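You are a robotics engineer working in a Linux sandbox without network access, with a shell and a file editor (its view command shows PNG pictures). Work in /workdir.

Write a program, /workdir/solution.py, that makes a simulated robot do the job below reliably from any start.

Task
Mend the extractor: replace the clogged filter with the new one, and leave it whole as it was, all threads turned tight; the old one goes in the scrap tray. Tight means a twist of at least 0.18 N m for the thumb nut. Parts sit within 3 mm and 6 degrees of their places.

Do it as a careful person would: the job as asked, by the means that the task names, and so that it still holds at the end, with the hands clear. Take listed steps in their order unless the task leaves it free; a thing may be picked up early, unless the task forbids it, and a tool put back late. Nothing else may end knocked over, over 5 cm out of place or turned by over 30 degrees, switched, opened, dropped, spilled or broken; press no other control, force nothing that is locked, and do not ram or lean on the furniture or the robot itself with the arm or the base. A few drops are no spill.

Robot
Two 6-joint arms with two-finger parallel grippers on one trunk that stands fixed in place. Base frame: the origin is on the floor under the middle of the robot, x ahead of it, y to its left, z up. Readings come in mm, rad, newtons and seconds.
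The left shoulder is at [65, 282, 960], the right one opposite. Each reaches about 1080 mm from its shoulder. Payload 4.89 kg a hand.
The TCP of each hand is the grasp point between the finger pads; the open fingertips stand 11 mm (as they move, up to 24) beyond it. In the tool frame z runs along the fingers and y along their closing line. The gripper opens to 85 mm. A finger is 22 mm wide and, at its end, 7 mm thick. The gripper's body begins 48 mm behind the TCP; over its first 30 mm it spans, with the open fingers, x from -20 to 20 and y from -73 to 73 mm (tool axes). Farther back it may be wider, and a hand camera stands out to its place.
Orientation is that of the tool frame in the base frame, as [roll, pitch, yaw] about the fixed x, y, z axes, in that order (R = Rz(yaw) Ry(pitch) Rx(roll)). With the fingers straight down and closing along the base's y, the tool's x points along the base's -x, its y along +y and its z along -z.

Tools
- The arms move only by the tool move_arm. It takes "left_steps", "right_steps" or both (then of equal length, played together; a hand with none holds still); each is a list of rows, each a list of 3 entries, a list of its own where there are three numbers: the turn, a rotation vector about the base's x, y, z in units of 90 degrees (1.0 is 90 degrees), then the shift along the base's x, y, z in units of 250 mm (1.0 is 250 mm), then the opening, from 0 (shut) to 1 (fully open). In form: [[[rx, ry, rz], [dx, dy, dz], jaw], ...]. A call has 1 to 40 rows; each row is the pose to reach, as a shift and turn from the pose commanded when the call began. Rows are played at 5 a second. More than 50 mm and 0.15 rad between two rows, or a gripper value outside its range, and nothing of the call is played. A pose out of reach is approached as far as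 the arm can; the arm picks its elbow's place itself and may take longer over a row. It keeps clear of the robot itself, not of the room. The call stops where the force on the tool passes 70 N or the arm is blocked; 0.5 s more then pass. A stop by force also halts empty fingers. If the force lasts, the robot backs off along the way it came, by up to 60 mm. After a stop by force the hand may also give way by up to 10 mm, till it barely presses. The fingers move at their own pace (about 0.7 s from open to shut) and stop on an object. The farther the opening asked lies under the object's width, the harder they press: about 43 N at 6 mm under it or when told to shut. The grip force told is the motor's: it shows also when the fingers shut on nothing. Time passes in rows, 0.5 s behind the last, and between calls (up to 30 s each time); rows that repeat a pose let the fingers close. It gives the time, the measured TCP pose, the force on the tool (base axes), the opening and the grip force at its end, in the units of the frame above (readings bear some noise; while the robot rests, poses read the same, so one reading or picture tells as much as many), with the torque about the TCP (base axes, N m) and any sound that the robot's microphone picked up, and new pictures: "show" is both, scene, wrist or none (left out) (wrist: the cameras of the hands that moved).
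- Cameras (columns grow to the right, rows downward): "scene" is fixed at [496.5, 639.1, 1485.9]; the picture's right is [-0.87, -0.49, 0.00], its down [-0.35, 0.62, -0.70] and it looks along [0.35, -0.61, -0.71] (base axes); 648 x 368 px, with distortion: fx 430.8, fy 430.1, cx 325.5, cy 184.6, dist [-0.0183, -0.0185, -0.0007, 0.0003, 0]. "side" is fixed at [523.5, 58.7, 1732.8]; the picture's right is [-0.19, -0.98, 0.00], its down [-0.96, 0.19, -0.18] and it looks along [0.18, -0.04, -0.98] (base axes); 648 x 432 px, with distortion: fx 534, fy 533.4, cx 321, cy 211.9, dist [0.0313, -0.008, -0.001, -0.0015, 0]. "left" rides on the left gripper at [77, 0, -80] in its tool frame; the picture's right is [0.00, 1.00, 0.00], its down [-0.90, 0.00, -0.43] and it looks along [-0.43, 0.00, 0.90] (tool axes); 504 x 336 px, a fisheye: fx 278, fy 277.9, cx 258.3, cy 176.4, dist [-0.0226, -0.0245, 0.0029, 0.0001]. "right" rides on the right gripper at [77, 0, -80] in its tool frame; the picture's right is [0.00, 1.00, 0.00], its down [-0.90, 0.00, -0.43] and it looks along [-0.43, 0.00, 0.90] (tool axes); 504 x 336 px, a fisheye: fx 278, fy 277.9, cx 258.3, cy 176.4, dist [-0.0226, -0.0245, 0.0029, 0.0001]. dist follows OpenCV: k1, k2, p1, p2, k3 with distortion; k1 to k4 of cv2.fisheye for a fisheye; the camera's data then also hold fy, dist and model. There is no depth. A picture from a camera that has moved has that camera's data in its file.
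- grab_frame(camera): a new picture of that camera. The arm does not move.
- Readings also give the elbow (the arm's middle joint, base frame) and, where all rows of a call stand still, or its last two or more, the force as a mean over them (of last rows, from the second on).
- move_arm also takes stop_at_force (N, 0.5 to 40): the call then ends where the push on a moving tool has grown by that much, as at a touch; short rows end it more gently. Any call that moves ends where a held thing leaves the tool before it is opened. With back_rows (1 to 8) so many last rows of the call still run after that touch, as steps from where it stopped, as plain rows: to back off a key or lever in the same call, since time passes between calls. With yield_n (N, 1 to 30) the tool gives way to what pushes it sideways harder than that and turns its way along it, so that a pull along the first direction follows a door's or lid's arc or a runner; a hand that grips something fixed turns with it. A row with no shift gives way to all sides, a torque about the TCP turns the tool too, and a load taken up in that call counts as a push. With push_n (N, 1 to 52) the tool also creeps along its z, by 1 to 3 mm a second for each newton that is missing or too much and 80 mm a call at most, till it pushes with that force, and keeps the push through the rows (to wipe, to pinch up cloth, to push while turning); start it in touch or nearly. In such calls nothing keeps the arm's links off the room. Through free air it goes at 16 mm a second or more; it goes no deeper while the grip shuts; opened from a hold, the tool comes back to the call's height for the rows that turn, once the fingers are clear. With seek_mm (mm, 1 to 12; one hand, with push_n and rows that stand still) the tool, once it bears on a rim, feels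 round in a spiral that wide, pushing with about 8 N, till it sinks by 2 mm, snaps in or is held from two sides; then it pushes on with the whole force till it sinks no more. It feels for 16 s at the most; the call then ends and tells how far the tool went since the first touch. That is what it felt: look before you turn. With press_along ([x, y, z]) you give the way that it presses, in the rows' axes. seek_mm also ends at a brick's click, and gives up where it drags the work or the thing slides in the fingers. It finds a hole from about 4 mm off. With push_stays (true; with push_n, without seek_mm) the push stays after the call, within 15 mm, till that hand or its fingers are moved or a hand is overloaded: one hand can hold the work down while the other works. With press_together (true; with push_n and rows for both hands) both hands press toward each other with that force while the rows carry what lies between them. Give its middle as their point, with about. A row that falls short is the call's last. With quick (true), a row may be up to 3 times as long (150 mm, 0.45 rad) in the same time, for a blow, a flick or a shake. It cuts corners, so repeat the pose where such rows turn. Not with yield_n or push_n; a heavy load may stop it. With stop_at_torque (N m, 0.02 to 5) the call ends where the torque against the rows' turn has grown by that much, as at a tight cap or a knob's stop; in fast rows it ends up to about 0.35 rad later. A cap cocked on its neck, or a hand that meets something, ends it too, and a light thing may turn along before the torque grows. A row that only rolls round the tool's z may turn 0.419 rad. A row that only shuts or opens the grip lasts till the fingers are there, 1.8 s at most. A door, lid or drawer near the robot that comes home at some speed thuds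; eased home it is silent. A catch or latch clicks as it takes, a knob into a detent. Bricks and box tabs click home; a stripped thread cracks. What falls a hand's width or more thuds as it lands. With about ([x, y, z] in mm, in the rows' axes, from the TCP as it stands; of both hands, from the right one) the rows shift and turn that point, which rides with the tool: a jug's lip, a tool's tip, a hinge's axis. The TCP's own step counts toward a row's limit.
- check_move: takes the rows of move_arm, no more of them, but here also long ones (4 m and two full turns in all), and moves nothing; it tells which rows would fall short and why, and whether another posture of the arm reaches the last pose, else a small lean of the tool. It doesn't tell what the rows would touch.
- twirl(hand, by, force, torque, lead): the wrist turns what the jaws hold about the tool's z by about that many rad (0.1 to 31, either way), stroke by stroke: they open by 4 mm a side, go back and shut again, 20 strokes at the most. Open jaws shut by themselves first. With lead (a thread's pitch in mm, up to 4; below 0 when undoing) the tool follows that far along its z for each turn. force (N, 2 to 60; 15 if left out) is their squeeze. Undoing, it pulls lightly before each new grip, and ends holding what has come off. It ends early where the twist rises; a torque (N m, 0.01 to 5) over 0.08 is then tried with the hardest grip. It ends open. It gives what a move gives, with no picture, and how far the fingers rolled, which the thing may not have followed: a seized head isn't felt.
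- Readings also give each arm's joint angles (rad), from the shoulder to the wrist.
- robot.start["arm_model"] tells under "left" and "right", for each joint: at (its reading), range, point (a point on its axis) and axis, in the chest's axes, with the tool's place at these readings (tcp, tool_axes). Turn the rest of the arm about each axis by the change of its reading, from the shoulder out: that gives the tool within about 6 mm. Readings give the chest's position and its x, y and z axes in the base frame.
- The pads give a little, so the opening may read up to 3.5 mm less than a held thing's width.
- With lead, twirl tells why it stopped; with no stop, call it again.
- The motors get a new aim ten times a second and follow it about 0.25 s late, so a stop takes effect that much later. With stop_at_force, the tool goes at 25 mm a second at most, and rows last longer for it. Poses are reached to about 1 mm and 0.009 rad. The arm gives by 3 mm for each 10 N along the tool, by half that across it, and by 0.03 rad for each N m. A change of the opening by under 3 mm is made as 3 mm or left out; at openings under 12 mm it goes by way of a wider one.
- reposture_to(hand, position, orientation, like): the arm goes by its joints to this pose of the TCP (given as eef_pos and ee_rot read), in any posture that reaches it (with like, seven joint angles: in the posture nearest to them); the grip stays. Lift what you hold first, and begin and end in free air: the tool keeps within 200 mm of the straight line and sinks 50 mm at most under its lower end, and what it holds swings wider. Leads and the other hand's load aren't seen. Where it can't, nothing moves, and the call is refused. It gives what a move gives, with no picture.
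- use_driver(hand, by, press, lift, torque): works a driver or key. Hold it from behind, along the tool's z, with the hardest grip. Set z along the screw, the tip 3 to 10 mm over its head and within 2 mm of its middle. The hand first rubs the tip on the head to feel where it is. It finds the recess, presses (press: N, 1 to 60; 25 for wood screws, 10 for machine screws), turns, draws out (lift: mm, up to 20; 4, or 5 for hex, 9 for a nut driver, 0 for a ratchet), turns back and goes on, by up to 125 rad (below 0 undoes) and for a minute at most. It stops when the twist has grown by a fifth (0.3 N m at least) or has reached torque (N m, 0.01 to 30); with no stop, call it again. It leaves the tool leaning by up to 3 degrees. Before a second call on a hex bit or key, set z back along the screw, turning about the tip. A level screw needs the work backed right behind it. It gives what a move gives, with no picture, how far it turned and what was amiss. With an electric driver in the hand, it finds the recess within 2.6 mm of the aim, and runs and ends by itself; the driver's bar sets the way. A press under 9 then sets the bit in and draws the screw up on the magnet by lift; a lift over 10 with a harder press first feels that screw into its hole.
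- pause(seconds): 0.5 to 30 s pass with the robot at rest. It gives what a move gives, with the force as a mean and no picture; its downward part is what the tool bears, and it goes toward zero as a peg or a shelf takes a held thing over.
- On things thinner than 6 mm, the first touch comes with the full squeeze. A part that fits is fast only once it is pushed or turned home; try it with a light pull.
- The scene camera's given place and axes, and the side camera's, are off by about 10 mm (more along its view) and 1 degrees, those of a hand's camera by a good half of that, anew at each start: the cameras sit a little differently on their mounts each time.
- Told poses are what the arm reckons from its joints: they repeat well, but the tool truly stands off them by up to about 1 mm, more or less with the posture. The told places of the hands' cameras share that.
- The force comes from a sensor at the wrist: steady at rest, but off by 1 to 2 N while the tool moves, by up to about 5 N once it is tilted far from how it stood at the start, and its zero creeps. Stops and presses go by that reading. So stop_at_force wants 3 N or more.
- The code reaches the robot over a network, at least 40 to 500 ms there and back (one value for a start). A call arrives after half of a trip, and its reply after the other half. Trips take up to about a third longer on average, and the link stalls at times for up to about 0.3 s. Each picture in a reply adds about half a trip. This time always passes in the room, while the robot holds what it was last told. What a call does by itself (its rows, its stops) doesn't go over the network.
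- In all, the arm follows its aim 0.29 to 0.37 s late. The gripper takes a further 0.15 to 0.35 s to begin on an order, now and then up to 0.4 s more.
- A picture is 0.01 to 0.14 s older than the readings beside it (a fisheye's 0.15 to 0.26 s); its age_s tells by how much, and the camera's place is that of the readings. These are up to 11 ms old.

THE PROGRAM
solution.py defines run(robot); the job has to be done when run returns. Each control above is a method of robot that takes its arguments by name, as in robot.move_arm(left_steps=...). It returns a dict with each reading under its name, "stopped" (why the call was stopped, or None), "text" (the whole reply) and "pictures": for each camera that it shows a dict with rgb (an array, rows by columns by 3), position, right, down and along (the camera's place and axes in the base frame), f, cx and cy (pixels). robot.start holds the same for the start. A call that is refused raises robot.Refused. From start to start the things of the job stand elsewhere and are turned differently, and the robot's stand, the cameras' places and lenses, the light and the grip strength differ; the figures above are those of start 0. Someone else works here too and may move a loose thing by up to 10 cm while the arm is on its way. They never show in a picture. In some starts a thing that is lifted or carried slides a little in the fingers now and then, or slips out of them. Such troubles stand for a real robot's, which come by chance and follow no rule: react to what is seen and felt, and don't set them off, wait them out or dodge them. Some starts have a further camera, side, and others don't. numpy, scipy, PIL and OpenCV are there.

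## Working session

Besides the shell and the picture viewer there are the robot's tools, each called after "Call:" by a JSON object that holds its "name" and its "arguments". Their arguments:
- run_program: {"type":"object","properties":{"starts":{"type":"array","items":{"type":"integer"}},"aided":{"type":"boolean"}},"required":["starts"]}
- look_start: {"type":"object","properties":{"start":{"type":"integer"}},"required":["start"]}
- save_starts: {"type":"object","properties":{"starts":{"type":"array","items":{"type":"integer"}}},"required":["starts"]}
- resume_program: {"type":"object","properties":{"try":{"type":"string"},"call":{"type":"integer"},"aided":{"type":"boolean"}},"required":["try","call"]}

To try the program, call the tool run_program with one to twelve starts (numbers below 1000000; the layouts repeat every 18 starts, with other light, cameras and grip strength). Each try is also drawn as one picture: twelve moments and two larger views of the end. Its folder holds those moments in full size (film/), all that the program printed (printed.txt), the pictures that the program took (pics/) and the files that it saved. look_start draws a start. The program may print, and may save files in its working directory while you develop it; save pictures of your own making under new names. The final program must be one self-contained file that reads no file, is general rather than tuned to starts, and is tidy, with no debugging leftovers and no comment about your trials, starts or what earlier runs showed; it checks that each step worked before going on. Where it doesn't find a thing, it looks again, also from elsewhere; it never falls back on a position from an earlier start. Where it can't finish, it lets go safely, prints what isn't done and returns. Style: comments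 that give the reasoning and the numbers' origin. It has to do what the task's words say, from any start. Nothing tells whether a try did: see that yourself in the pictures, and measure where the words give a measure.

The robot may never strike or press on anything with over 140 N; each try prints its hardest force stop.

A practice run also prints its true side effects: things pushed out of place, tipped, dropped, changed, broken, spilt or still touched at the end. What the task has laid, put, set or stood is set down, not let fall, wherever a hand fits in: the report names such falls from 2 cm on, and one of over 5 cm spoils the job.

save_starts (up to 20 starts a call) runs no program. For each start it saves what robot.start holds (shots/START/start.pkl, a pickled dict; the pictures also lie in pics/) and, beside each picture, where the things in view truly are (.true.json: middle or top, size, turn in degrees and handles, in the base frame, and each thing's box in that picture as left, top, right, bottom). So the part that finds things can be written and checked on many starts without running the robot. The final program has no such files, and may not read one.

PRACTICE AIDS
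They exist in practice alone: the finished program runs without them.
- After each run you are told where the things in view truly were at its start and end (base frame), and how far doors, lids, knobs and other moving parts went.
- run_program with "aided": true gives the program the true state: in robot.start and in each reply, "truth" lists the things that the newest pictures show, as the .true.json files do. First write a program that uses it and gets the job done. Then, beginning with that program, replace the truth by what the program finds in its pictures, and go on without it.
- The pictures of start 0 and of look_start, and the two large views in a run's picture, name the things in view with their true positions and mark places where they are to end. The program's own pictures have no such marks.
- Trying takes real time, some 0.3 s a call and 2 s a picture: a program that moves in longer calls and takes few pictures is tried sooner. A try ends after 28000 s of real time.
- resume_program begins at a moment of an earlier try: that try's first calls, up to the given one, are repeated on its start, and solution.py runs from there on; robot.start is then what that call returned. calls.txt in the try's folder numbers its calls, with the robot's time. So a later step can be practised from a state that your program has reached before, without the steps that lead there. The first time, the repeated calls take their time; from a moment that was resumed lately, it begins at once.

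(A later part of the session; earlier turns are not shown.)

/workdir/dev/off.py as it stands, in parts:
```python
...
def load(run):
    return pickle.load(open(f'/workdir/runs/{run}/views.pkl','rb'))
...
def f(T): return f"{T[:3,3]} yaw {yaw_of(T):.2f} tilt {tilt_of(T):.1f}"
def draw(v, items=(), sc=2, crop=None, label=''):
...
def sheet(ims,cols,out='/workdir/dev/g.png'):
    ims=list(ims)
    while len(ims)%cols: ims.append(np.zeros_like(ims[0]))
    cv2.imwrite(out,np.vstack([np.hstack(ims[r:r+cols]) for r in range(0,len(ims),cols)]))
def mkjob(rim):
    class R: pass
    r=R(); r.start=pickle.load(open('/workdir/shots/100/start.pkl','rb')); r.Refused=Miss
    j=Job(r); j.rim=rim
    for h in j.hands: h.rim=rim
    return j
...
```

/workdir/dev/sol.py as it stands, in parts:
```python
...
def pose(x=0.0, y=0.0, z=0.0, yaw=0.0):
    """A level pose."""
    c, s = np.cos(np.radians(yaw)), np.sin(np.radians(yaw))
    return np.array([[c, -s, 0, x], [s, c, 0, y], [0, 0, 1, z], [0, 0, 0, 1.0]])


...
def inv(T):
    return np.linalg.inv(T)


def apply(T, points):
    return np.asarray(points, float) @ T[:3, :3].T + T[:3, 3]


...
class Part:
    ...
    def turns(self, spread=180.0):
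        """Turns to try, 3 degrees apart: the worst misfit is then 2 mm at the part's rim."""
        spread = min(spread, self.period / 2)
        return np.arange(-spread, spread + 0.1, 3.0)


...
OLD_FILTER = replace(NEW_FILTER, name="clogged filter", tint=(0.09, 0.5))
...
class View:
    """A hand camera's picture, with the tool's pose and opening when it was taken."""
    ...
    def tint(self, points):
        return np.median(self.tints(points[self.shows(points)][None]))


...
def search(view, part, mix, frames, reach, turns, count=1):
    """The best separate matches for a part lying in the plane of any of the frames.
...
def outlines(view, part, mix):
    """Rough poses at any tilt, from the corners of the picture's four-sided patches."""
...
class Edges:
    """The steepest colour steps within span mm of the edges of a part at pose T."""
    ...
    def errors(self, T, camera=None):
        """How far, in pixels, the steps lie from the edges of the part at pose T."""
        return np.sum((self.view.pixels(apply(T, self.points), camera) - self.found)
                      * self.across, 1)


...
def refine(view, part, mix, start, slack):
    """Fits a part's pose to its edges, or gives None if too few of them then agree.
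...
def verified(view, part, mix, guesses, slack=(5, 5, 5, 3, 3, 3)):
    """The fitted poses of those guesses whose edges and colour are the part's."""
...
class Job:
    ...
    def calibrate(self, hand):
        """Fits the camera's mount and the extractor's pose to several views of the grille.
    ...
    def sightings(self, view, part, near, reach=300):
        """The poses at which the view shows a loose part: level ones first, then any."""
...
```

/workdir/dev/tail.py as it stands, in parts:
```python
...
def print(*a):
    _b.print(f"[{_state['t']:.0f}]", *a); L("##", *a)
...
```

Call:
{"name": "run_program", "arguments": {"starts": [2001,2002,2003,2004,2005,2006,2007,2008,2009,2010,2011,2012], "aided": false}}

```text
start 2001: the program ran to its end; ended at 1290 s after 258 calls; force stops 0; side effects: none; picture: runs/022_start2001/film.png
truly, at the start (base frame, mm): new filter middle [864.0, 281.0, 753.0], turned -173.0 degrees; filter grille middle [807.0, 80.0, 832.0], turned -90.0 degrees; thumb nut middle [807.0, 146.0, 831.0], turned -90.0 degrees; thumb nut middle [807.0, 15.0, 831.0], turned -90.0 degrees; clogged filter middle [807.0, 80.0, 803.0], turned -90.0 degrees; scrap tray top [842.0, -145.0, 744.0], turned -90.0 degrees; scrap tray middle [842.0, -145.0, 754.0], turned -90.0 degrees
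truly, at the end (base frame, mm): new filter middle [807.0, 80.0, 803.0], turned 90.0 degrees; filter grille middle [807.0, 80.0, 832.0], turned -90.0 degrees; thumb nut middle [807.0, 146.0, 831.0], turned 56.0 degrees; thumb nut middle [807.0, 15.0, 831.0], turned -121.0 degrees; clogged filter middle [842.0, -145.0, 757.0], turned -90.0 degrees; scrap tray top [842.0, -145.0, 744.0], turned -90.0 degrees
done: find the extractor
done: calibrate the left camera
done: calibrate the right camera
done: find the scrap tray
done: find the new filter
done: take off the first thumb nut
done: take off the second thumb nut
done: take off the grille
done: put the clogged filter in the scrap tray
done: fit the new filter
done: fit the grille
done: fit and tighten the first thumb nut
done: fit and tighten the second thumb nut

start 2002: the program ran to its end; ended at 1587 s after 380 calls; force stops 0; side effects: none; picture: runs/022_start2002/film.png
truly, at the start (base frame, mm): new filter middle [785.0, 223.0, 753.0], turned 83.0 degrees; filter grille middle [857.0, -20.0, 832.0], turned -90.0 degrees; thumb nut middle [857.0, 46.0, 831.0], turned -90.0 degrees; thumb nut middle [857.0, -85.0, 831.0], turned -90.0 degrees; clogged filter middle [857.0, -20.0, 803.0], turned -90.0 degrees; scrap tray top [892.0, -245.0, 744.0], turned -90.0 degrees
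truly, at the end (base frame, mm): new filter middle [857.0, -20.0, 803.0], turned 90.0 degrees; filter grille middle [857.0, -21.0, 832.0], turned -90.0 degrees; thumb nut middle [857.0, 46.0, 831.0], turned 45.0 degrees; thumb nut middle [857.0, -85.0, 831.0], turned -141.0 degrees; clogged filter middle [891.0, -245.0, 757.0], turned -90.0 degrees; scrap tray top [892.0, -245.0, 744.0], turned -90.0 degrees
done: find the extractor
done: calibrate the left camera
done: calibrate the right camera
done: find the scrap tray
done: find the new filter
done: take off the first thumb nut
  setback: the thumb nut slipped out of the fingers
  setback: the thumb nut slipped out of the fingers
done: take off the second thumb nut
done: take off the grille
done: put the clogged filter in the scrap tray
done: fit the new filter
done: fit the grille
done: fit and tighten the first thumb nut
done: fit and tighten the second thumb nut

start 2003: the program ran to its end; ended at 1885 s after 408 calls; force stops 0; side effects: none; picture: runs/022_start2003/film.png
truly, at the start (base frame, mm): new filter middle [757.0, 252.0, 753.0], turned 165.0 degrees; filter grille middle [807.0, 30.0, 832.0], turned -90.0 degrees; thumb nut middle [807.0, 96.0, 831.0], turned -90.0 degrees; thumb nut middle [807.0, -35.0, 831.0], turned -90.0 degrees; clogged filter middle [807.0, 30.0, 803.0], turned -90.0 degrees; scrap tray top [842.0, -195.0, 744.0], turned -90.0 degrees
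truly, at the end (base frame, mm): new filter middle [807.0, 30.0, 803.0], turned 90.0 degrees; filter grille middle [807.0, 30.0, 832.0], turned -90.0 degrees; thumb nut middle [807.0, 96.0, 831.0], turned -51.0 degrees; thumb nut middle [807.0, -35.0, 831.0], turned -132.0 degrees; clogged filter middle [841.0, -196.0, 757.0], turned -90.0 degrees; scrap tray top [842.0, -195.0, 744.0], turned -90.0 degrees
done: find the extractor
done: calibrate the left camera
done: calibrate the right camera
done: find the scrap tray
done: find the new filter
  setback: the thumb nut isn't to be seen in the fingers
  setback: the thumb nut slipped out of the fingers
done: take off the first thumb nut
done: take off the second thumb nut
done: take off the grille
done: put the clogged filter in the scrap tray
done: fit the new filter
done: fit the grille
  setback: the thumb nut didn't run down to the grille
done: fit and tighten the first thumb nut
done: fit and tighten the second thumb nut

start 2004: the program ran to its end; ended at 1116 s after 250 calls; force stops 0; side effects: none; picture: runs/022_start2004/film.png
truly, at the start (base frame, mm): new filter middle [738.0, 211.0, 753.0], turned -108.0 degrees; filter grille middle [807.0, 30.0, 832.0], turned -90.0 degrees; thumb nut middle [807.0, 96.0, 831.0], turned -90.0 degrees; thumb nut middle [807.0, -35.0, 831.0], turned -90.0 degrees; clogged filter middle [807.0, 30.0, 803.0], turned -90.0 degrees; scrap tray top [842.0, -195.0, 744.0], turned -90.0 degrees
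truly, at the end (base frame, mm): new filter middle [738.0, 211.0, 753.0], turned -108.0 degrees; filter grille middle [688.0, -146.0, 752.0], turned -90.0 degrees; thumb nut middle [674.0, 95.0, 748.0], turned 88.0 degrees; thumb nut middle [674.0, 6.0, 748.0], turned 22.0 degrees; clogged filter middle [807.0, 7.0, 828.0], turned -88.0 degrees; scrap tray top [842.0, -195.0, 744.0], turned -90.0 degrees
done: find the extractor
done: calibrate the left camera
done: calibrate the right camera
done: find the scrap tray
done: find the new filter
done: take off the first thumb nut
  setback: the thumb nut slipped out of the fingers
done: take off the second thumb nut
done: take off the grille
  setback: the clogged filter slipped out of the fingers
  setback: the clogged filter slipped out of the fingers
  setback: the clogged filter is no longer where it was seen
  setback: the clogged filter is no longer where it was seen
  setback: the clogged filter is no longer where it was seen
  setback: the clogged filter is no longer where it was seen
  setback: the clogged filter is no longer where it was seen
  setback: the clogged filter is no longer where it was seen
NOT done: put the clogged filter in the scrap tray
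NOT done: fit the new filter
NOT done: fit the grille
NOT done: fit and tighten the first thumb nut
NOT done: fit and tighten the second thumb nut

start 2005: the program ran to its end; ended at 1322 s after 269 calls; force stops 0; side effects: none; picture: runs/022_start2005/film.png
truly, at the start (base frame, mm): new filter middle [800.0, 335.0, 753.0], turned 104.0 degrees; filter grille middle [857.0, 80.0, 832.0], turned -90.0 degrees; thumb nut middle [857.0, 146.0, 831.0], turned -90.0 degrees; thumb nut middle [857.0, 15.0, 831.0], turned -90.0 degrees; clogged filter middle [857.0, 80.0, 803.0], turned -90.0 degrees; scrap tray top [892.0, -145.0, 744.0], turned -90.0 degrees
truly, at the end (base frame, mm): new filter middle [857.0, 80.0, 803.0], turned 90.0 degrees; filter grille middle [857.0, 80.0, 832.0], turned -90.0 degrees; thumb nut middle [857.0, 146.0, 831.0], turned 56.0 degrees; thumb nut middle [857.0, 15.0, 831.0], turned -133.0 degrees; clogged filter middle [892.0, -145.0, 757.0], turned -90.0 degrees; scrap tray top [892.0, -145.0, 744.0], turned -90.0 degrees
done: find the extractor
done: calibrate the left camera
done: calibrate the right camera
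done: find the scrap tray
done: find the new filter
done: take off the first thumb nut
done: take off the second thumb nut
done: take off the grille
done: put the clogged filter in the scrap tray
done: fit the new filter
done: fit the grille
done: fit and tighten the first thumb nut
done: fit and tighten the second thumb nut

start 2006: the program ran to its end; ended at 1440 s after 307 calls; force stops 0; side effects: none; picture: runs/022_start2006/film.png
truly, at the start (base frame, mm): new filter middle [781.0, 346.0, 753.0], turned -22.0 degrees; filter grille middle [807.0, 130.0, 832.0], turned -90.0 degrees; thumb nut middle [807.0, 196.0, 831.0], turned -90.0 degrees; thumb nut middle [807.0, 65.0, 831.0], turned -90.0 degrees; clogged filter middle [807.0, 130.0, 803.0], turned -90.0 degrees; scrap tray top [842.0, -95.0, 744.0], turned -90.0 degrees; scrap tray middle [842.0, -95.0, 754.0], turned -90.0 degrees
truly, at the end (base frame, mm): new filter middle [807.0, 131.0, 803.0], turned -90.0 degrees; filter grille middle [807.0, 130.0, 832.0], turned -90.0 degrees; thumb nut middle [807.0, 196.0, 831.0], turned 35.0 degrees; thumb nut middle [807.0, 65.0, 831.0], turned -115.0 degrees; clogged filter middle [841.0, -95.0, 757.0], turned -90.0 degrees; scrap tray top [842.0, -95.0, 744.0], turned -90.0 degrees
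done: find the extractor
done: calibrate the left camera
done: calibrate the right camera
done: find the scrap tray
done: find the new filter
  setback: the thumb nut slipped out of the fingers
done: take off the first thumb nut
done: take off the second thumb nut
done: take off the grille
done: put the clogged filter in the scrap tray
done: fit the new filter
done: fit the grille
done: fit and tighten the first thumb nut
  setback: the fingers didn't get hold of the thumb nut
done: fit and tighten the second thumb nut

start 2007: the program ran to its end; ended at 1283 s after 268 calls; force stops 0; side effects: none; picture: runs/022_start2007/film.png
truly, at the start (base frame, mm): new filter middle [720.0, 339.0, 753.0], turned 82.0 degrees; filter grille middle [807.0, 130.0, 832.0], turned -90.0 degrees; thumb nut middle [807.0, 196.0, 831.0], turned -90.0 degrees; thumb nut middle [807.0, 65.0, 831.0], turned -90.0 degrees; clogged filter middle [807.0, 130.0, 803.0], turned -90.0 degrees; scrap tray top [842.0, -95.0, 744.0], turned -90.0 degrees
truly, at the end (base frame, mm): new filter middle [807.0, 130.0, 803.0], turned 90.0 degrees; filter grille middle [807.0, 131.0, 832.0], turned -90.0 degrees; thumb nut middle [807.0, 196.0, 831.0], turned 141.0 degrees; thumb nut middle [807.0, 65.0, 831.0], turned -119.0 degrees; clogged filter middle [842.0, -95.0, 757.0], turned -90.0 degrees; scrap tray top [842.0, -95.0, 744.0], turned -90.0 degrees
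done: find the extractor
done: calibrate the left camera
done: calibrate the right camera
done: find the scrap tray
done: find the new filter
done: take off the first thumb nut
done: take off the second thumb nut
done: take off the grille
done: put the clogged filter in the scrap tray
done: fit the new filter
  setback: the grille is no longer where it was seen
done: fit the grille
done: fit and tighten the first thumb nut
done: fit and tighten the second thumb nut

start 2008: the program ran to its end; ended at 1271 s after 259 calls; force stops 0; side effects: none; picture: runs/022_start2008/film.png
truly, at the start (base frame, mm): new filter middle [799.0, 148.0, 753.0], turned 129.0 degrees; filter grille middle [857.0, -70.0, 832.0], turned -90.0 degrees; thumb nut middle [857.0, -4.0, 831.0], turned -90.0 degrees; thumb nut middle [857.0, -135.0, 831.0], turned -90.0 degrees; clogged filter middle [857.0, -70.0, 803.0], turned -90.0 degrees; scrap tray top [892.0, -295.0, 744.0], turned -90.0 degrees; scrap tray middle [892.0, -295.0, 754.0], turned -90.0 degrees
truly, at the end (base frame, mm): new filter middle [857.0, -70.0, 803.0], turned 90.0 degrees; filter grille middle [857.0, -70.0, 832.0], turned -90.0 degrees; thumb nut middle [857.0, -4.0, 831.0], turned -132.0 degrees; thumb nut middle [857.0, -135.0, 831.0], turned -114.0 degrees; clogged filter middle [892.0, -294.0, 757.0], turned -90.0 degrees; scrap tray top [892.0, -295.0, 744.0], turned -90.0 degrees
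done: find the extractor
done: calibrate the left camera
done: calibrate the right camera
done: find the scrap tray
done: find the new filter
done: take off the first thumb nut
done: take off the second thumb nut
done: take off the grille
done: put the clogged filter in the scrap tray
done: fit the new filter
done: fit the grille
done: fit and tighten the first thumb nut
done: fit and tighten the second thumb nut

start 2009: the program ran to its end; ended at 1510 s after 325 calls; force stops 0; side effects: none; picture: runs/022_start2009/film.png
truly, at the start (base frame, mm): new filter middle [785.0, 269.0, 753.0], turned -28.0 degrees; filter grille middle [857.0, 80.0, 832.0], turned -90.0 degrees; thumb nut middle [857.0, 146.0, 831.0], turned -90.0 degrees; thumb nut middle [857.0, 15.0, 831.0], turned -90.0 degrees; clogged filter middle [857.0, 80.0, 803.0], turned -90.0 degrees; scrap tray top [892.0, -145.0, 744.0], turned -90.0 degrees
truly, at the end (base frame, mm): new filter middle [857.0, 81.0, 803.0], turned -90.0 degrees; filter grille middle [857.0, 80.0, 832.0], turned -90.0 degrees; thumb nut middle [857.0, 145.0, 831.0], turned 163.0 degrees; thumb nut middle [857.0, 15.0, 831.0], turned -120.0 degrees; clogged filter middle [891.0, -145.0, 757.0], turned -90.0 degrees; scrap tray top [892.0, -145.0, 744.0], turned -90.0 degrees
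done: find the extractor
done: calibrate the left camera
done: calibrate the right camera
done: find the scrap tray
done: find the new filter
  setback: the thumb nut slipped out of the fingers
done: take off the first thumb nut
done: take off the second thumb nut
done: take off the grille
done: put the clogged filter in the scrap tray
done: fit the new filter
done: fit the grille
done: fit and tighten the first thumb nut
done: fit and tighten the second thumb nut

start 2010: the program ran to its end; ended at 1396 s after 265 calls; force stops 0; side effects: none; picture: runs/022_start2010/film.png
truly, at the start (base frame, mm): new filter middle [830.0, 177.0, 753.0], turned 74.0 degrees; filter grille middle [857.0, -20.0, 832.0], turned -90.0 degrees; thumb nut middle [857.0, 46.0, 831.0], turned -90.0 degrees; thumb nut middle [857.0, -85.0, 831.0], turned -90.0 degrees; clogged filter middle [857.0, -20.0, 803.0], turned -90.0 degrees; scrap tray top [892.0, -245.0, 744.0], turned -90.0 degrees
truly, at the end (base frame, mm): new filter middle [857.0, -20.0, 803.0], turned 90.0 degrees; filter grille middle [857.0, -20.0, 832.0], turned -90.0 degrees; thumb nut middle [857.0, 45.0, 831.0], turned -1.0 degrees; thumb nut middle [857.0, -86.0, 831.0], turned 54.0 degrees; clogged filter middle [892.0, -246.0, 757.0], turned -90.0 degrees; scrap tray top [892.0, -245.0, 744.0], turned -90.0 degrees
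done: find the extractor
done: calibrate the left camera
done: calibrate the right camera
done: find the scrap tray
done: find the new filter
done: take off the first thumb nut
done: take off the second thumb nut
done: take off the grille
done: put the clogged filter in the scrap tray
done: fit the new filter
done: fit the grille
done: fit and tighten the first thumb nut
done: fit and tighten the second thumb nut

start 2011: the program ran to its end; ended at 1478 s after 350 calls; force stops 0; side effects: none; picture: runs/022_start2011/film.png
truly, at the start (base frame, mm): new filter middle [850.0, 242.0, 753.0], turned 77.0 degrees; filter grille middle [857.0, 30.0, 832.0], turned -90.0 degrees; thumb nut middle [857.0, 96.0, 831.0], turned -90.0 degrees; thumb nut middle [857.0, -35.0, 831.0], turned -90.0 degrees; clogged filter middle [857.0, 30.0, 803.0], turned -90.0 degrees; scrap tray top [892.0, -195.0, 744.0], turned -90.0 degrees
truly, at the end (base frame, mm): new filter middle [858.0, 30.0, 803.0], turned 90.0 degrees; filter grille middle [857.0, 30.0, 832.0], turned -90.0 degrees; thumb nut middle [857.0, 96.0, 831.0], turned -7.0 degrees; thumb nut middle [857.0, -35.0, 831.0], turned 134.0 degrees; clogged filter middle [892.0, -194.0, 757.0], turned -90.0 degrees; scrap tray top [892.0, -195.0, 744.0], turned -90.0 degrees
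done: find the extractor
done: calibrate the left camera
done: calibrate the right camera
done: find the scrap tray
done: find the new filter
  setback: the thumb nut slipped out of the fingers
done: take off the first thumb nut
done: take off the second thumb nut
done: take off the grille
  setback: the clogged filter slipped out of the fingers
done: put the clogged filter in the scrap tray
  setback: the new filter slipped out of the fingers
  setback: the new filter slipped out of the fingers
done: fit the new filter
done: fit the grille
done: fit and tighten the first thumb nut
done: fit and tighten the second thumb nut

start 2012: the program ran to its end; ended at 1594 s after 389 calls; force stops 0; side effects: none; picture: runs/022_start2012/film.png
truly, at the start (base frame, mm): new filter middle [751.0, 303.0, 753.0], turned 87.0 degrees; filter grille middle [857.0, 130.0, 832.0], turned -90.0 degrees; thumb nut middle [857.0, 196.0, 831.0], turned -90.0 degrees; thumb nut middle [857.0, 65.0, 831.0], turned -90.0 degrees; clogged filter middle [857.0, 130.0, 803.0], turned -90.0 degrees; scrap tray top [892.0, -95.0, 744.0], turned -90.0 degrees; scrap tray middle [892.0, -95.0, 754.0], turned -90.0 degrees
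truly, at the end (base frame, mm): new filter middle [858.0, 131.0, 803.0], turned 90.0 degrees; filter grille middle [858.0, 130.0, 832.0], turned -90.0 degrees; thumb nut middle [857.0, 196.0, 831.0], turned 76.0 degrees; thumb nut middle [857.0, 65.0, 831.0], turned -45.0 degrees; clogged filter middle [891.0, -95.0, 757.0], turned -90.0 degrees; scrap tray top [892.0, -95.0, 744.0], turned -90.0 degrees
done: find the extractor
done: calibrate the left camera
done: calibrate the right camera
done: find the scrap tray
done: find the new filter
done: take off the first thumb nut
done: take off the second thumb nut
done: take off the grille
done: put the clogged filter in the scrap tray
  setback: the new filter is no longer where it was seen
done: fit the new filter
done: fit the grille
done: fit and tighten the first thumb nut
  setback: the thumb nut doesn't go down into its place
done: fit and tighten the second thumb nut
```

```bash
cd /workdir; ls runs/022_start2004 runs/022_start2004/film; ls runs/022_start2004/pics | tail -60 | paste -sd' '; tail -75 runs/022_start2004/calls.txt | paste -sd';' | cut -c1-2500
```

```text
runs/022_start2004:
calls.txt
film
film.png
pics
printed.txt
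solution.py

runs/022_start2004/film:
00_0s.png
01_17s.png
02_42s.png
03_61s.png
04_83s.png
05_107s.png
06_263s.png
07_405s.png
08_688s.png
09_808s.png
10_1003s.png
11_1116s.png
178_left.json 178_left.png 184_left.json 184_left.png 187_right.json 187_right.png 190_left.json 190_left.png 202_right.json 202_right.png 205_left.json 205_left.png 218_right.json 218_right.png 221_left.json 221_left.png 223_left.json 223_left.png 226_right.json 226_right.png 230_right.json 230_right.png 233_left.json 233_left.png 235_left.json 235_left.png 238_right.json 238_right.png 241_right.json 241_right.png 244_left.json 244_left.png 246_left.json 246_left.png 250_right.json 250_right.png 253_right.json 253_right.png 256_left.json 256_left.png 258_left.json 258_left.png 261_right.json 261_right.png 264_right.json 264_right.png 268_left.json 268_left.png 270_left.json 270_left.png 273_right.json 273_right.png 276_right.json 276_right.png 279_left.json 279_left.png 281_left.json 281_left.png 284_right.json 284_right.png
176 897.0 s move_arm;177 898.6 s move_arm;178 901.3 s move_arm;179 903.5 s move_arm;180 907.3 s move_arm;181 909.1 s move_arm;182 911.0 s move_arm;183 912.6 s move_arm;184 914.8 s move_arm;185 915.1 s grab_frame;186 922.0 s move_arm;187 925.7 s move_arm;188 926.0 s grab_frame;189 930.7 s move_arm;190 931.0 s grab_frame;191 935.8 s move_arm;192 941.7 s move_arm;193 942.0 s grab_frame;194 943.9 s move_arm;195 948.6 s move_arm;196 948.9 s grab_frame;197 955.5 s move_arm;198 959.2 s move_arm;199 959.6 s grab_frame;200 964.9 s move_arm;201 965.2 s grab_frame;202 969.9 s move_arm;203 975.9 s move_arm;204 976.2 s grab_frame;205 978.1 s move_arm;206 982.9 s move_arm;207 983.1 s grab_frame;208 989.1 s move_arm;209 992.9 s move_arm;210 993.2 s grab_frame;211 997.9 s move_arm;212 998.2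 s grab_frame;213 1003.1 s move_arm;214 1009.1 s move_arm;215 1009.3 s grab_frame;216 1011.1 s move_arm;217 1015.9 s move_arm;218 1016.2 s grab_frame;219 1023.0 s move_arm;220 1026.8 s move_arm;221 1027.1 s grab_frame;222 1031.7 s move_arm;223 1032.0 s grab_frame;224 1036.4 s move_arm;225 1042.4 s move_arm;226 1042.7 s grab_frame;227 1044.6 s move_arm;228 1049.5 s move_arm;229 1049.8 s grab_frame;230 1055.8 s move_arm;231 1059.5 s move_arm;232 1059.8 s grab_frame;233 1063.7 s move_arm;234 1064.0 s grab_frame;235 1068.5 s move_arm;236 1074.6 s move_arm;237 1074.8 s grab_frame;238 1076.7 s move_arm;239 1081.5 s move_arm;240 1081.8 s grab_frame;241 1087.6 s move_arm;242 1091.3 s move_arm;243 1091.7 s grab_frame;244 1096.0 s move_arm;245 1096.3 s grab_frame;246 1101.2 s move_arm;247 1107.2 s move_arm;248 1107.5 s grab_frame;249 1109.4 s move_arm;250 1115.4 s move_arm
```

View /workdir/runs/022_start2004/film.png

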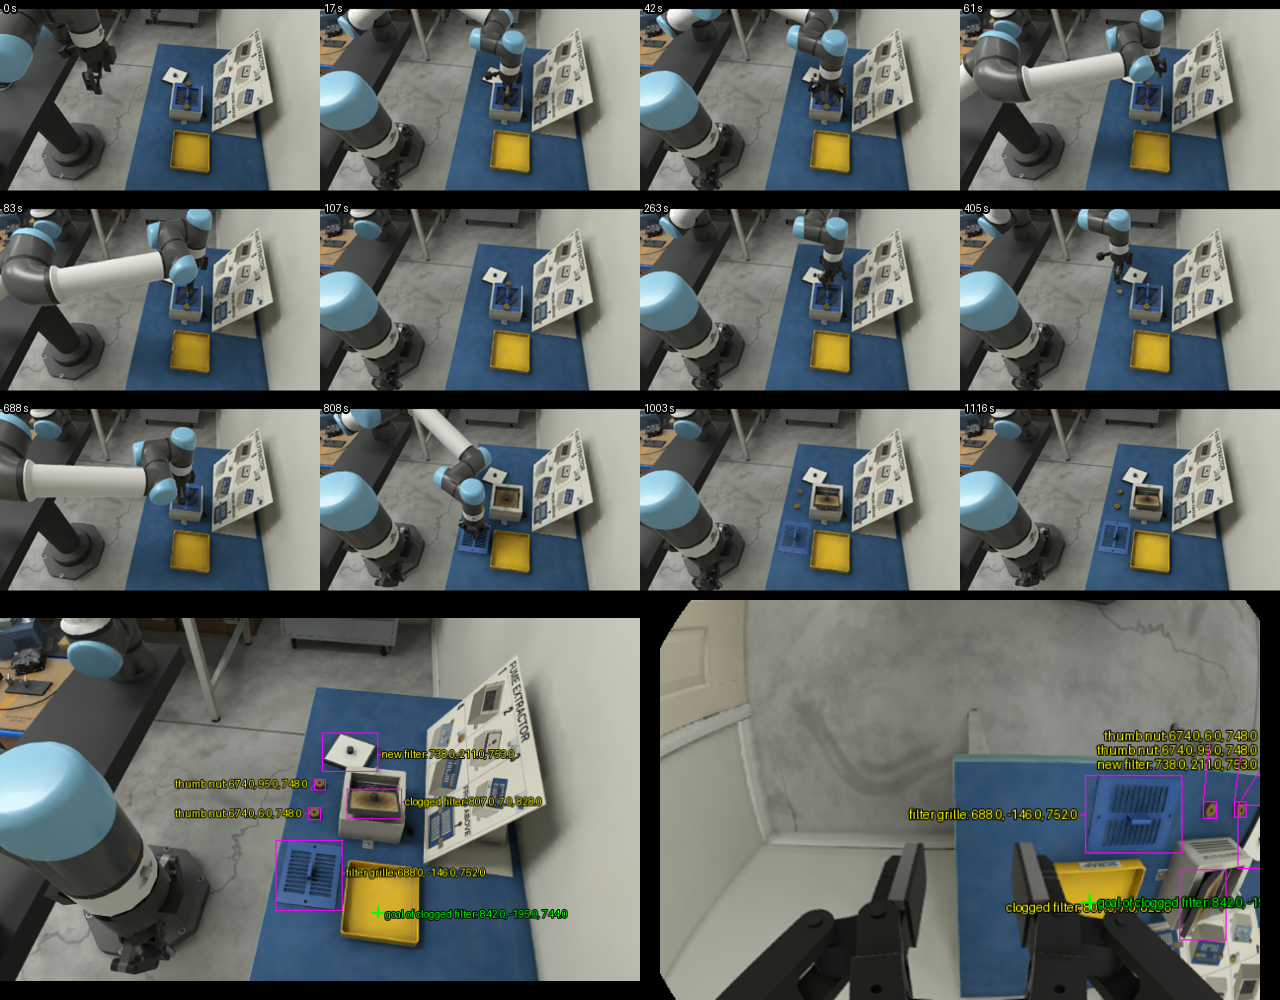

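```bash
cd /workdir && python3 - <<'EOF'
import cv2,numpy as np
ims=[]
for n in ('221_left','223_left','226_right','284_right'):
    im=cv2.imread(f'runs/022_start2004/pics/{n}.png'); cv2.putText(im,n,(5,15),0,0.5,(0,0,255),1); ims.append(im)
cv2.imwrite('dev/g.png',cv2.resize(np.vstack([np.hstack(ims[:2]),np.hstack(ims[2:])]),None,fx=1.4,fy=1.4,interpolation=cv2.INTER_CUBIC))
EOF
cat runs/022_start2004/pics/226_right.json; ls runs/022_start2004/pics | grep png | head -24 | paste -sd' '
```

```text
{"position": [814.6, -36.9, 962.3], "right": [-0.9995, -0.0281, 0.0151], "down": [-0.0211, 0.9381, 0.3457], "along": [-0.024, 0.3452, -0.9382], "f": 278.0, "cx": 258.3, "cy": 176.4, "fy": 277.9, "dist": [-0.0226, -0.0245, 0.0029, 0.0001], "model": "fisheye", "age_s": 0.204}000_left.png 000_right.png 000_scene.png 000_side.png 004_left.png 012_left.png 015_left.png 017_left.png 020_left.png 023_left.png 025_left.png 029_left.png 033_right.png 036_right.png 039_right.png 041_right.png 044_right.png 046_right.png 050_right.png 054_left.png 058_right.png 062_left.png 065_left.png 067_left.png
```

View /workdir/dev/g.png

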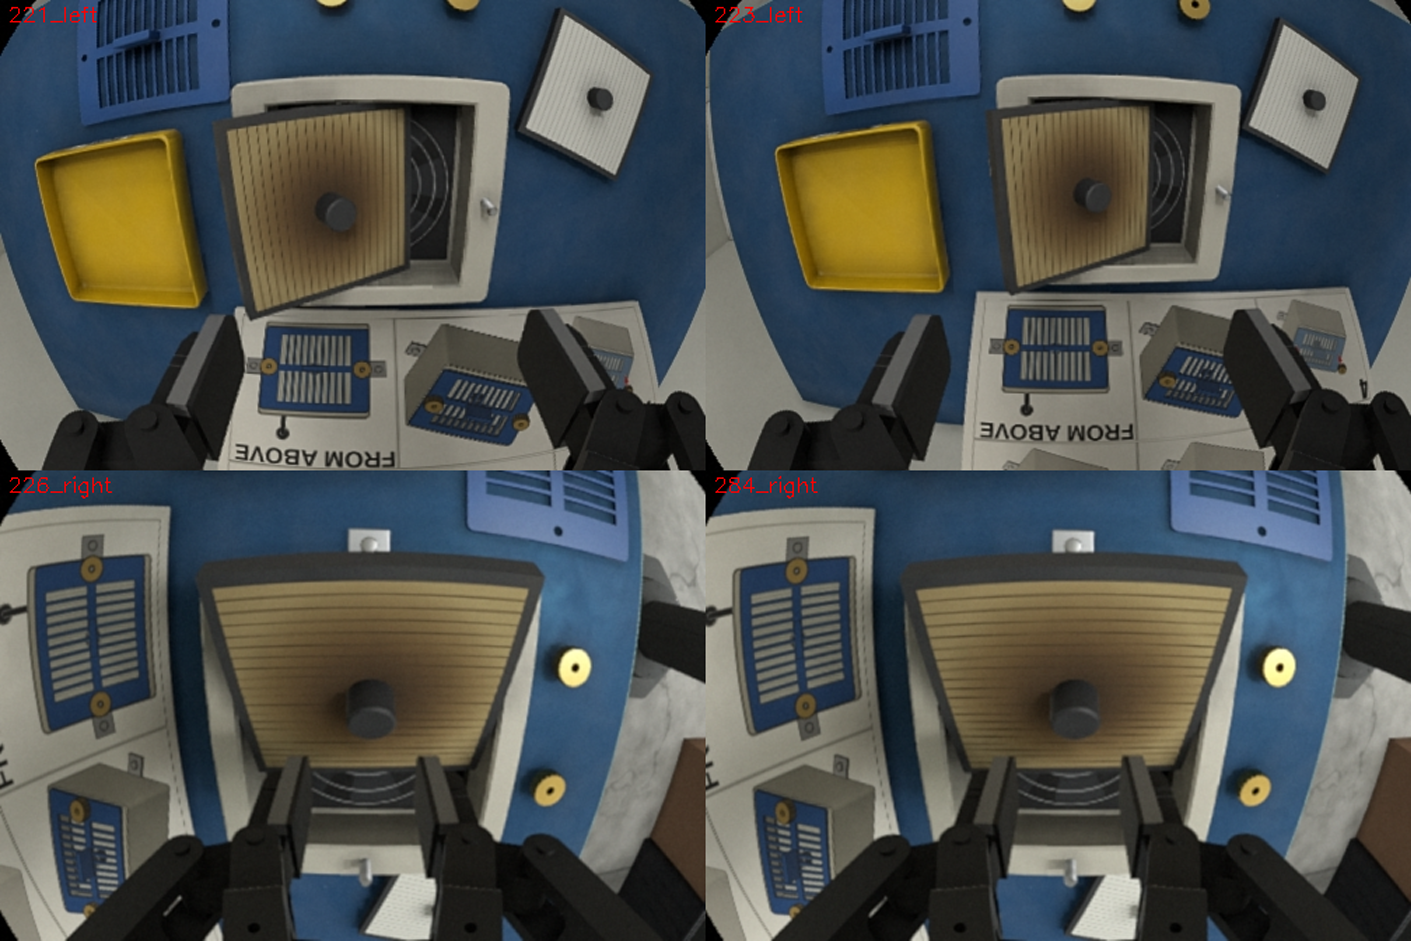

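```bash
cd /workdir/dev && cat >> off.py <<'EOF'
def recorded(run, name, hand, gap=85.0):
    import json
    p=json.load(open(f'/workdir/runs/{run}/pics/{name}.json')); p['rgb']=cv2.imread(f'/workdir/runs/{run}/pics/{name}.png')[...,::-1].copy()
    cam=np.eye(4); cam[:3,:3]=Rotation.from_matrix(np.array([p['right'],p['down'],p['along']]).T).as_matrix(); cam[:3,3]=p['position']
    m=np.eye(4); m[:3,:3]=np.array([[0, 1, 0], [-0.9026, 0, -0.4305], [-0.4305, 0, 0.9026]]).T; m[:3,3]=77,0,-80
    return View(p, cam@inv(m), hand.mount, gap, hand.cast)
def replay_cal(run, rim):
    import os
    names=sorted(n[:-4] for n in os.listdir(f'/workdir/runs/{run}/pics') if n.endswith('png') and not n.startswith('000'))
    j=mkjob(rim); it=iter(names[1:])
    j.look_from=lambda hand,*a,**k: recorded(run,next(it),hand)
    for h in j.hands: j.calibrate(h)
    del j.look_from
    return j
EOF
cat > t35.py <<'EOF'
from off import *
run='022_start2004'; j=replay_cal(run,pose(807,30,819.8,90)); L,R=j.hands
print(f(L.rim),f(R.rim),L.cast,R.cast)
v=recorded(run,'221_left',L); T=next(j.sightings(v,OLD_FILTER,pose(807,30,790,90))); print(f(T))
v=recorded(run,'223_left',L); T=next(j.sightings(v,OLD_FILTER,T,25)); print(f(T))
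c=recorded(run,'226_right',R,36.0); part=OLD_FILTER; mix=part.mixes[0]
g=search(c,part,mix,[T],14,part.turns(6)); print('search',[f(x) for x in g])
for a in (0.7,0.3):
    part.agree=a
    for x in g+[T]:
        F=refine(c,part,mix,x,(5,5,5,3,3,3)); print(a,F is not None and (f(F),c.tint(apply(F,part.points*[.85,.85,1]))))
        if F is not None:
            e=Edges(c,part,mix,F,1.0); print(e.sought,len(e.points),np.sum(np.abs(e.errors(F))<1))
sheet([draw(c,[(part,T,(0,0,255))],sc=2)],1)
EOF
python3 t35.py
```

```text
[806.31  29.73 819.8 ] yaw 90.03 tilt 0.0 [808.49  30.74 819.8 ] yaw 90.07 tilt 0.0 0.047959764 0.042480323
[806.94   0.2  816.42] yaw 1.62 tilt 30.0
[810.3    7.73 773.88] yaw 2.17 tilt 25.5
search []
0.7 False
0.3 ('[810.24   9.41 772.82] yaw 2.25 tilt 27.1', np.float32(0.2435442))
140 43 43
```

View /workdir/dev/g.png

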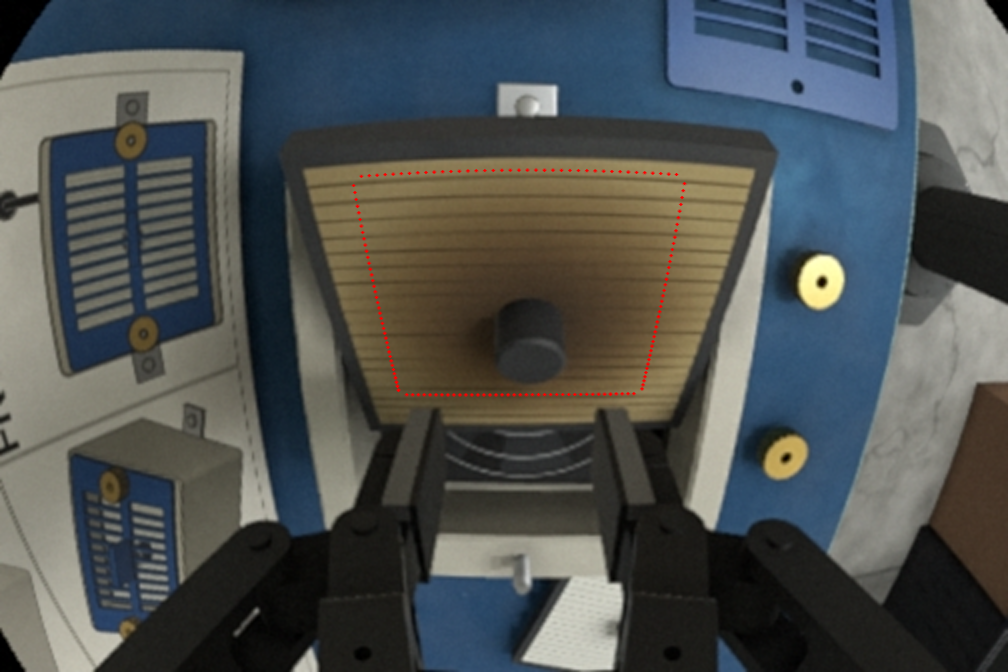

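```bash
cd /workdir/dev && cat > t36.py <<'EOF'
from off import *
run='022_start2004'; j=replay_cal(run,pose(807,30,819.8,90)); L,R=j.hands
part=OLD_FILTER; mix=part.mixes[0]
v=recorded(run,'221_left',L); T0=next(j.sightings(v,part,pose(807,30,790,90)))
for nm in ('221_left','223_left','235_left','246_left'):
  v=recorded(run,nm,L); print(nm)
  for T in verified(v,part,mix,outlines(v,part,mix)):
    e=Edges(v,part,mix,T,1.0); print('  ',f(T),e.sought,len(e.points),np.sum(np.abs(e.errors(T))<1), np.sum(np.abs(e.errors(T))<.5))
v=recorded(run,'223_left',L); T=next(j.sightings(v,part,T0,25))
sheet([draw(v,[(part,T,(0,0,255)),(part,T0,(0,255,0))],sc=4,crop=(170,40,420,230))],1)
EOF
python3 t36.py
```

```text
221_left
   [806.94   0.2  816.42] yaw 1.62 tilt 30.0 156 156 156 156
   [806.92   0.2  816.47] yaw 1.62 tilt 30.0 156 156 156 156
   [806.91   0.21 816.52] yaw 1.62 tilt 30.0 156 156 156 156
   [806.89   0.22 816.58] yaw 1.62 tilt 30.0 156 156 156 156
   [806.88   0.22 816.6 ] yaw 1.62 tilt 30.0 156 156 156 156
   [806.86   0.23 816.67] yaw 1.62 tilt 30.0 156 156 156 156
223_left
   [806.8    0.36 816.96] yaw 1.61 tilt 30.0 156 156 156 156
   [806.77   0.36 817.07] yaw 1.61 tilt 30.0 156 156 156 156
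   [806.77   0.36 817.07] yaw 1.61 tilt 30.0 156 156 156 156
   [806.74   0.36 817.18] yaw 1.61 tilt 30.0 156 156 156 156
   [806.72   0.36 817.27] yaw 1.61 tilt 30.0 156 156 156 156
   [806.7    0.36 817.33] yaw 1.61 tilt 30.0 156 156 156 156
235_left
   [806.8    0.33 816.47] yaw 1.62 tilt 29.9 156 156 156 156
   [806.77   0.33 816.55] yaw 1.63 tilt 29.9 156 156 156 156
   [806.75   0.33 816.63] yaw 1.63 tilt 29.9 156 156 156 156
   [806.75   0.33 816.63] yaw 1.63 tilt 29.9 156 156 156 156
   [806.71   0.33 816.77] yaw 1.63 tilt 29.9 156 156 156 156
   [806.69   0.33 816.85] yaw 1.63 tilt 29.9 156 156 156 156
246_left
   [806.82   0.13 816.98] yaw 1.57 tilt 30.1 156 156 156 156
   [806.82   0.13 816.99] yaw 1.57 tilt 30.1 156 156 156 156
   [806.77   0.13 817.16] yaw 1.57 tilt 30.1 156 156 156 156
   [806.75   0.13 817.21] yaw 1.57 tilt 30.1 156 156 156 156
   [806.75   0.13 817.22] yaw 1.57 tilt 30.1 156 156 156 156
   [806.7    0.13 817.38] yaw 1.57 tilt 30.1 156 156 156 156
```

View /workdir/dev/g.png

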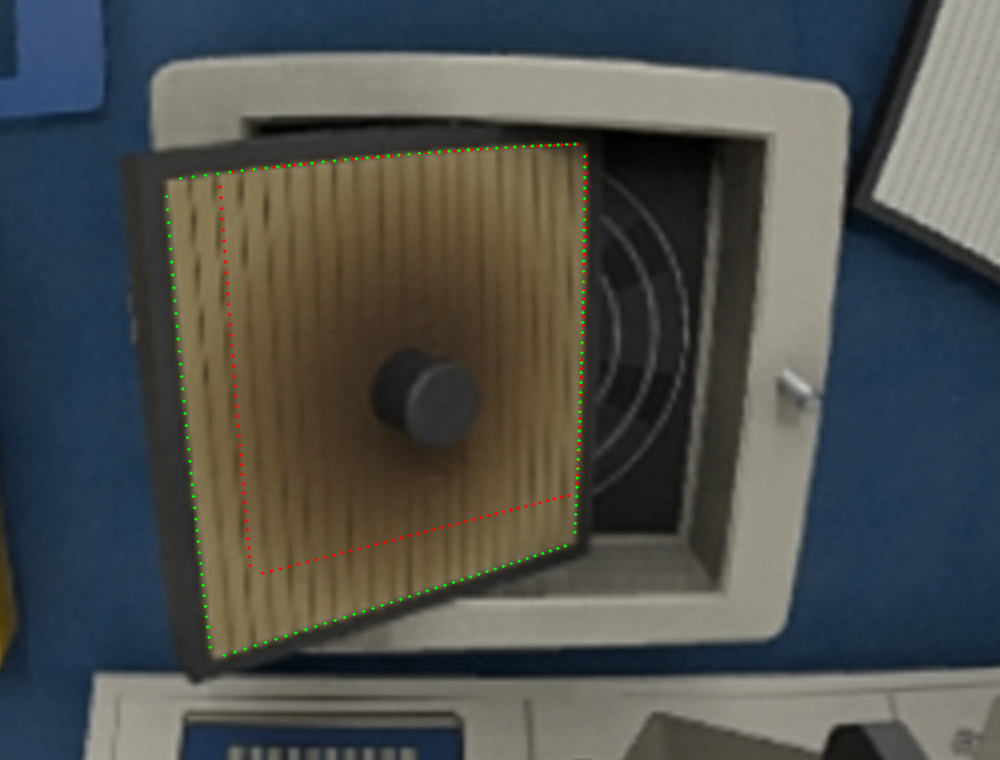

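```bash
cd /workdir && for s in 2003 2012 2006; do echo == $s; awk '{print $1,$2,$4}' runs/022_start$s/calls.txt | grep -vE "move_arm" | awk '{printf "%s:%d%s ", $1,$2,substr($3,1,1)}'; echo; done; ls runs/022_start2012/pics | grep png | tail -45 | paste -sd' ' | sed 's/.png//g'; ls runs/022_start2003/pics | grep png | sed -n '22,40p' | paste -sd' '| sed 's/.png//g'
```

```text
== 2003
3:4g 10:21g 12:26g 14:30g 16:33g 18:35g 20:40g 22:45g 25:52g 27:57g 29:61g 31:64g 33:67g 35:72g 37:77g 40:84g 43:93g 46:101g 48:105g 50:108g 52:110g 54:184t 56:252t 58:316t 61:323g 67:341g 69:344g 71:346g 73:350g 75:351g 79:363g 82:368g 84:371g 86:373g 95:393g 97:395g 99:397g 101:401g 103:402g 107:415g 110:420g 112:424g 114:426g 120:439g 126:453g 128:455g 130:457g 132:531t 134:598t 136:663t 140:672g 146:685g 149:692g 151:694g 153:701g 159:712g 165:728g 168:735g 171:744g 180:770g 186:784g 189:789g 191:793g 193:796g 195:799g 201:814g 203:816g 209:830g 212:837g 215:848g 217:852g 219:854g 225:868g 227:870g 233:884g 235:886g 237:889g 239:892g 241:893g 245:905g 249:917g 251:920g 253:922g 259:936g 261:937g 265:941g 267:943g 271:947g 273:949g 277:953g 279:955g 283:959g 285:961g 289:966g 291:967g 297:975g 299:1045t 301:1109t 303:1145t 306:1149g 308:1222t 310:1291t 312:1358t 314:1378t 322:1402g 324:1405g 326:1408g 328:1409g 332:1421g 336:1431g 338:1435g 340:1437g 346:1451g 348:1452g 354:1460g 356:1529t 358:1595t 360:1632t 363:1636g 366:1643g 368:1646g 371:1654g 373:1655g 377:1668g 380:1674g 382:1677g 384:1680g 390:1694g 392:1695g 398:1705g 400:1774t 402:1838t 404:1877t 407:1880g 
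== 2012
3:3g 10:22g 12:26g 14:31g 16:33g 18:36g 20:40g 22:45g 25:53g 27:58g 29:63g 31:66g 33:69g 35:73g 37:79g 40:86g 43:97g 46:105g 48:109g 50:111g 52:114g 54:187t 56:252t 58:318t 60:392t 62:474t 64:509t 67:516g 73:529g 75:531g 77:534g 79:606t 81:673t 83:739t 85:786t 88:793g 94:806g 96:808g 98:810g 100:817g 106:828g 112:844g 115:851g 118:862g 127:885g 133:900g 136:906g 138:910g 140:912g 143:916g 145:919g 147:922g 149:925g 151:928g 157:941g 159:943g 165:956g 168:962g 171:974g 173:976g 175:979g 181:993g 183:995g 189:1008g 191:1010g 193:1013g 195:1016g 197:1018g 200:1024g 203:1029g 205:1032g 207:1034g 213:1047g 215:1049g 221:1056g 223:1124t 225:1188t 227:1223t 230:1227g 232:1229g 234:1232g 236:1235g 238:1237g 241:1243g 244:1248g 246:1251g 248:1254g 254:1267g 256:1268g 260:1272g 262:1274g 266:1278g 268:1279g 272:1284g 274:1285g 278:1290g 280:1291g 284:1296g 286:1297g 290:1301g 292:1303g 296:1307g 298:1308g 302:1313g 304:1314g 308:1319g 310:1320g 314:1325g 316:1326g 320:1331g 322:1333g 331:1354g 333:1357g 335:1360g 337:1361g 340:1368g 343:1373g 345:1376g 347:1378g 353:1392g 355:1394g 359:1398g 361:1400g 365:1404g 367:1405g 371:1410g 373:1411g 379:1419g 381:1487t 383:1550t 385:1586t 388:1590g 
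== 2006
3:6g 9:19g 11:24g 13:29g 15:32g 17:36g 19:41g 21:47g 24:54g 26:60g 28:66g 30:70g 32:73g 34:79g 36:85g 39:92g 42:103g 45:112g 47:117g 49:120g 51:123g 53:198t 55:266t 57:334t 59:355t 62:362g 67:373g 69:376g 71:379g 73:383g 75:385g 78:393g 81:400g 83:404g 85:407g 91:422g 97:437g 99:439g 101:442g 103:517t 105:584t 107:650t 110:658g 116:673g 118:676g 120:679g 122:686g 128:699g 134:717g 137:725g 140:736g 149:764g 155:780g 158:786g 160:791g 162:795g 164:798g 170:814g 172:817g 178:833g 181:840g 184:853g 186:856g 188:860g 194:876g 196:878g 202:893g 204:896g 206:899g 208:903g 210:905g 213:913g 216:918g 218:922g 220:926g 226:941g 228:943g 234:953g 236:1023t 238:1089t 240:1127t 243:1131g 245:1133g 247:1137g 249:1141g 251:1143g 254:1151g 257:1158g 267:1197g 269:1201g 271:1205g 273:1207g 276:1215g 279:1222g 281:1226g 283:1229g 289:1245g 291:1247g 297:1257g 299:1328t 301:1394t 303:1431t 306:1435g 
278_left 281_left 283_left 289_left 291_left 295_left 297_left 301_left 303_left 307_left 309_left 313_left 315_left 319_left 321_left 325_left 327_left 331_left 333_left 337_left 339_left 344_left 346_left 350_left 352_left 356_left 358_left 367_left 369_left 371_left 373_left 376_left 379_left 381_left 383_left 390_left 392_left 396_left 398_left 402_left 404_left 408_left 410_left 416_left 427_left
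061_left 064_left 066_left 068_left 081_left 088_left 090_left 092_left 094_left 096_left 101_right 104_right 106_right 108_right 118_left 121_left 123_left 125_left 127_left
```

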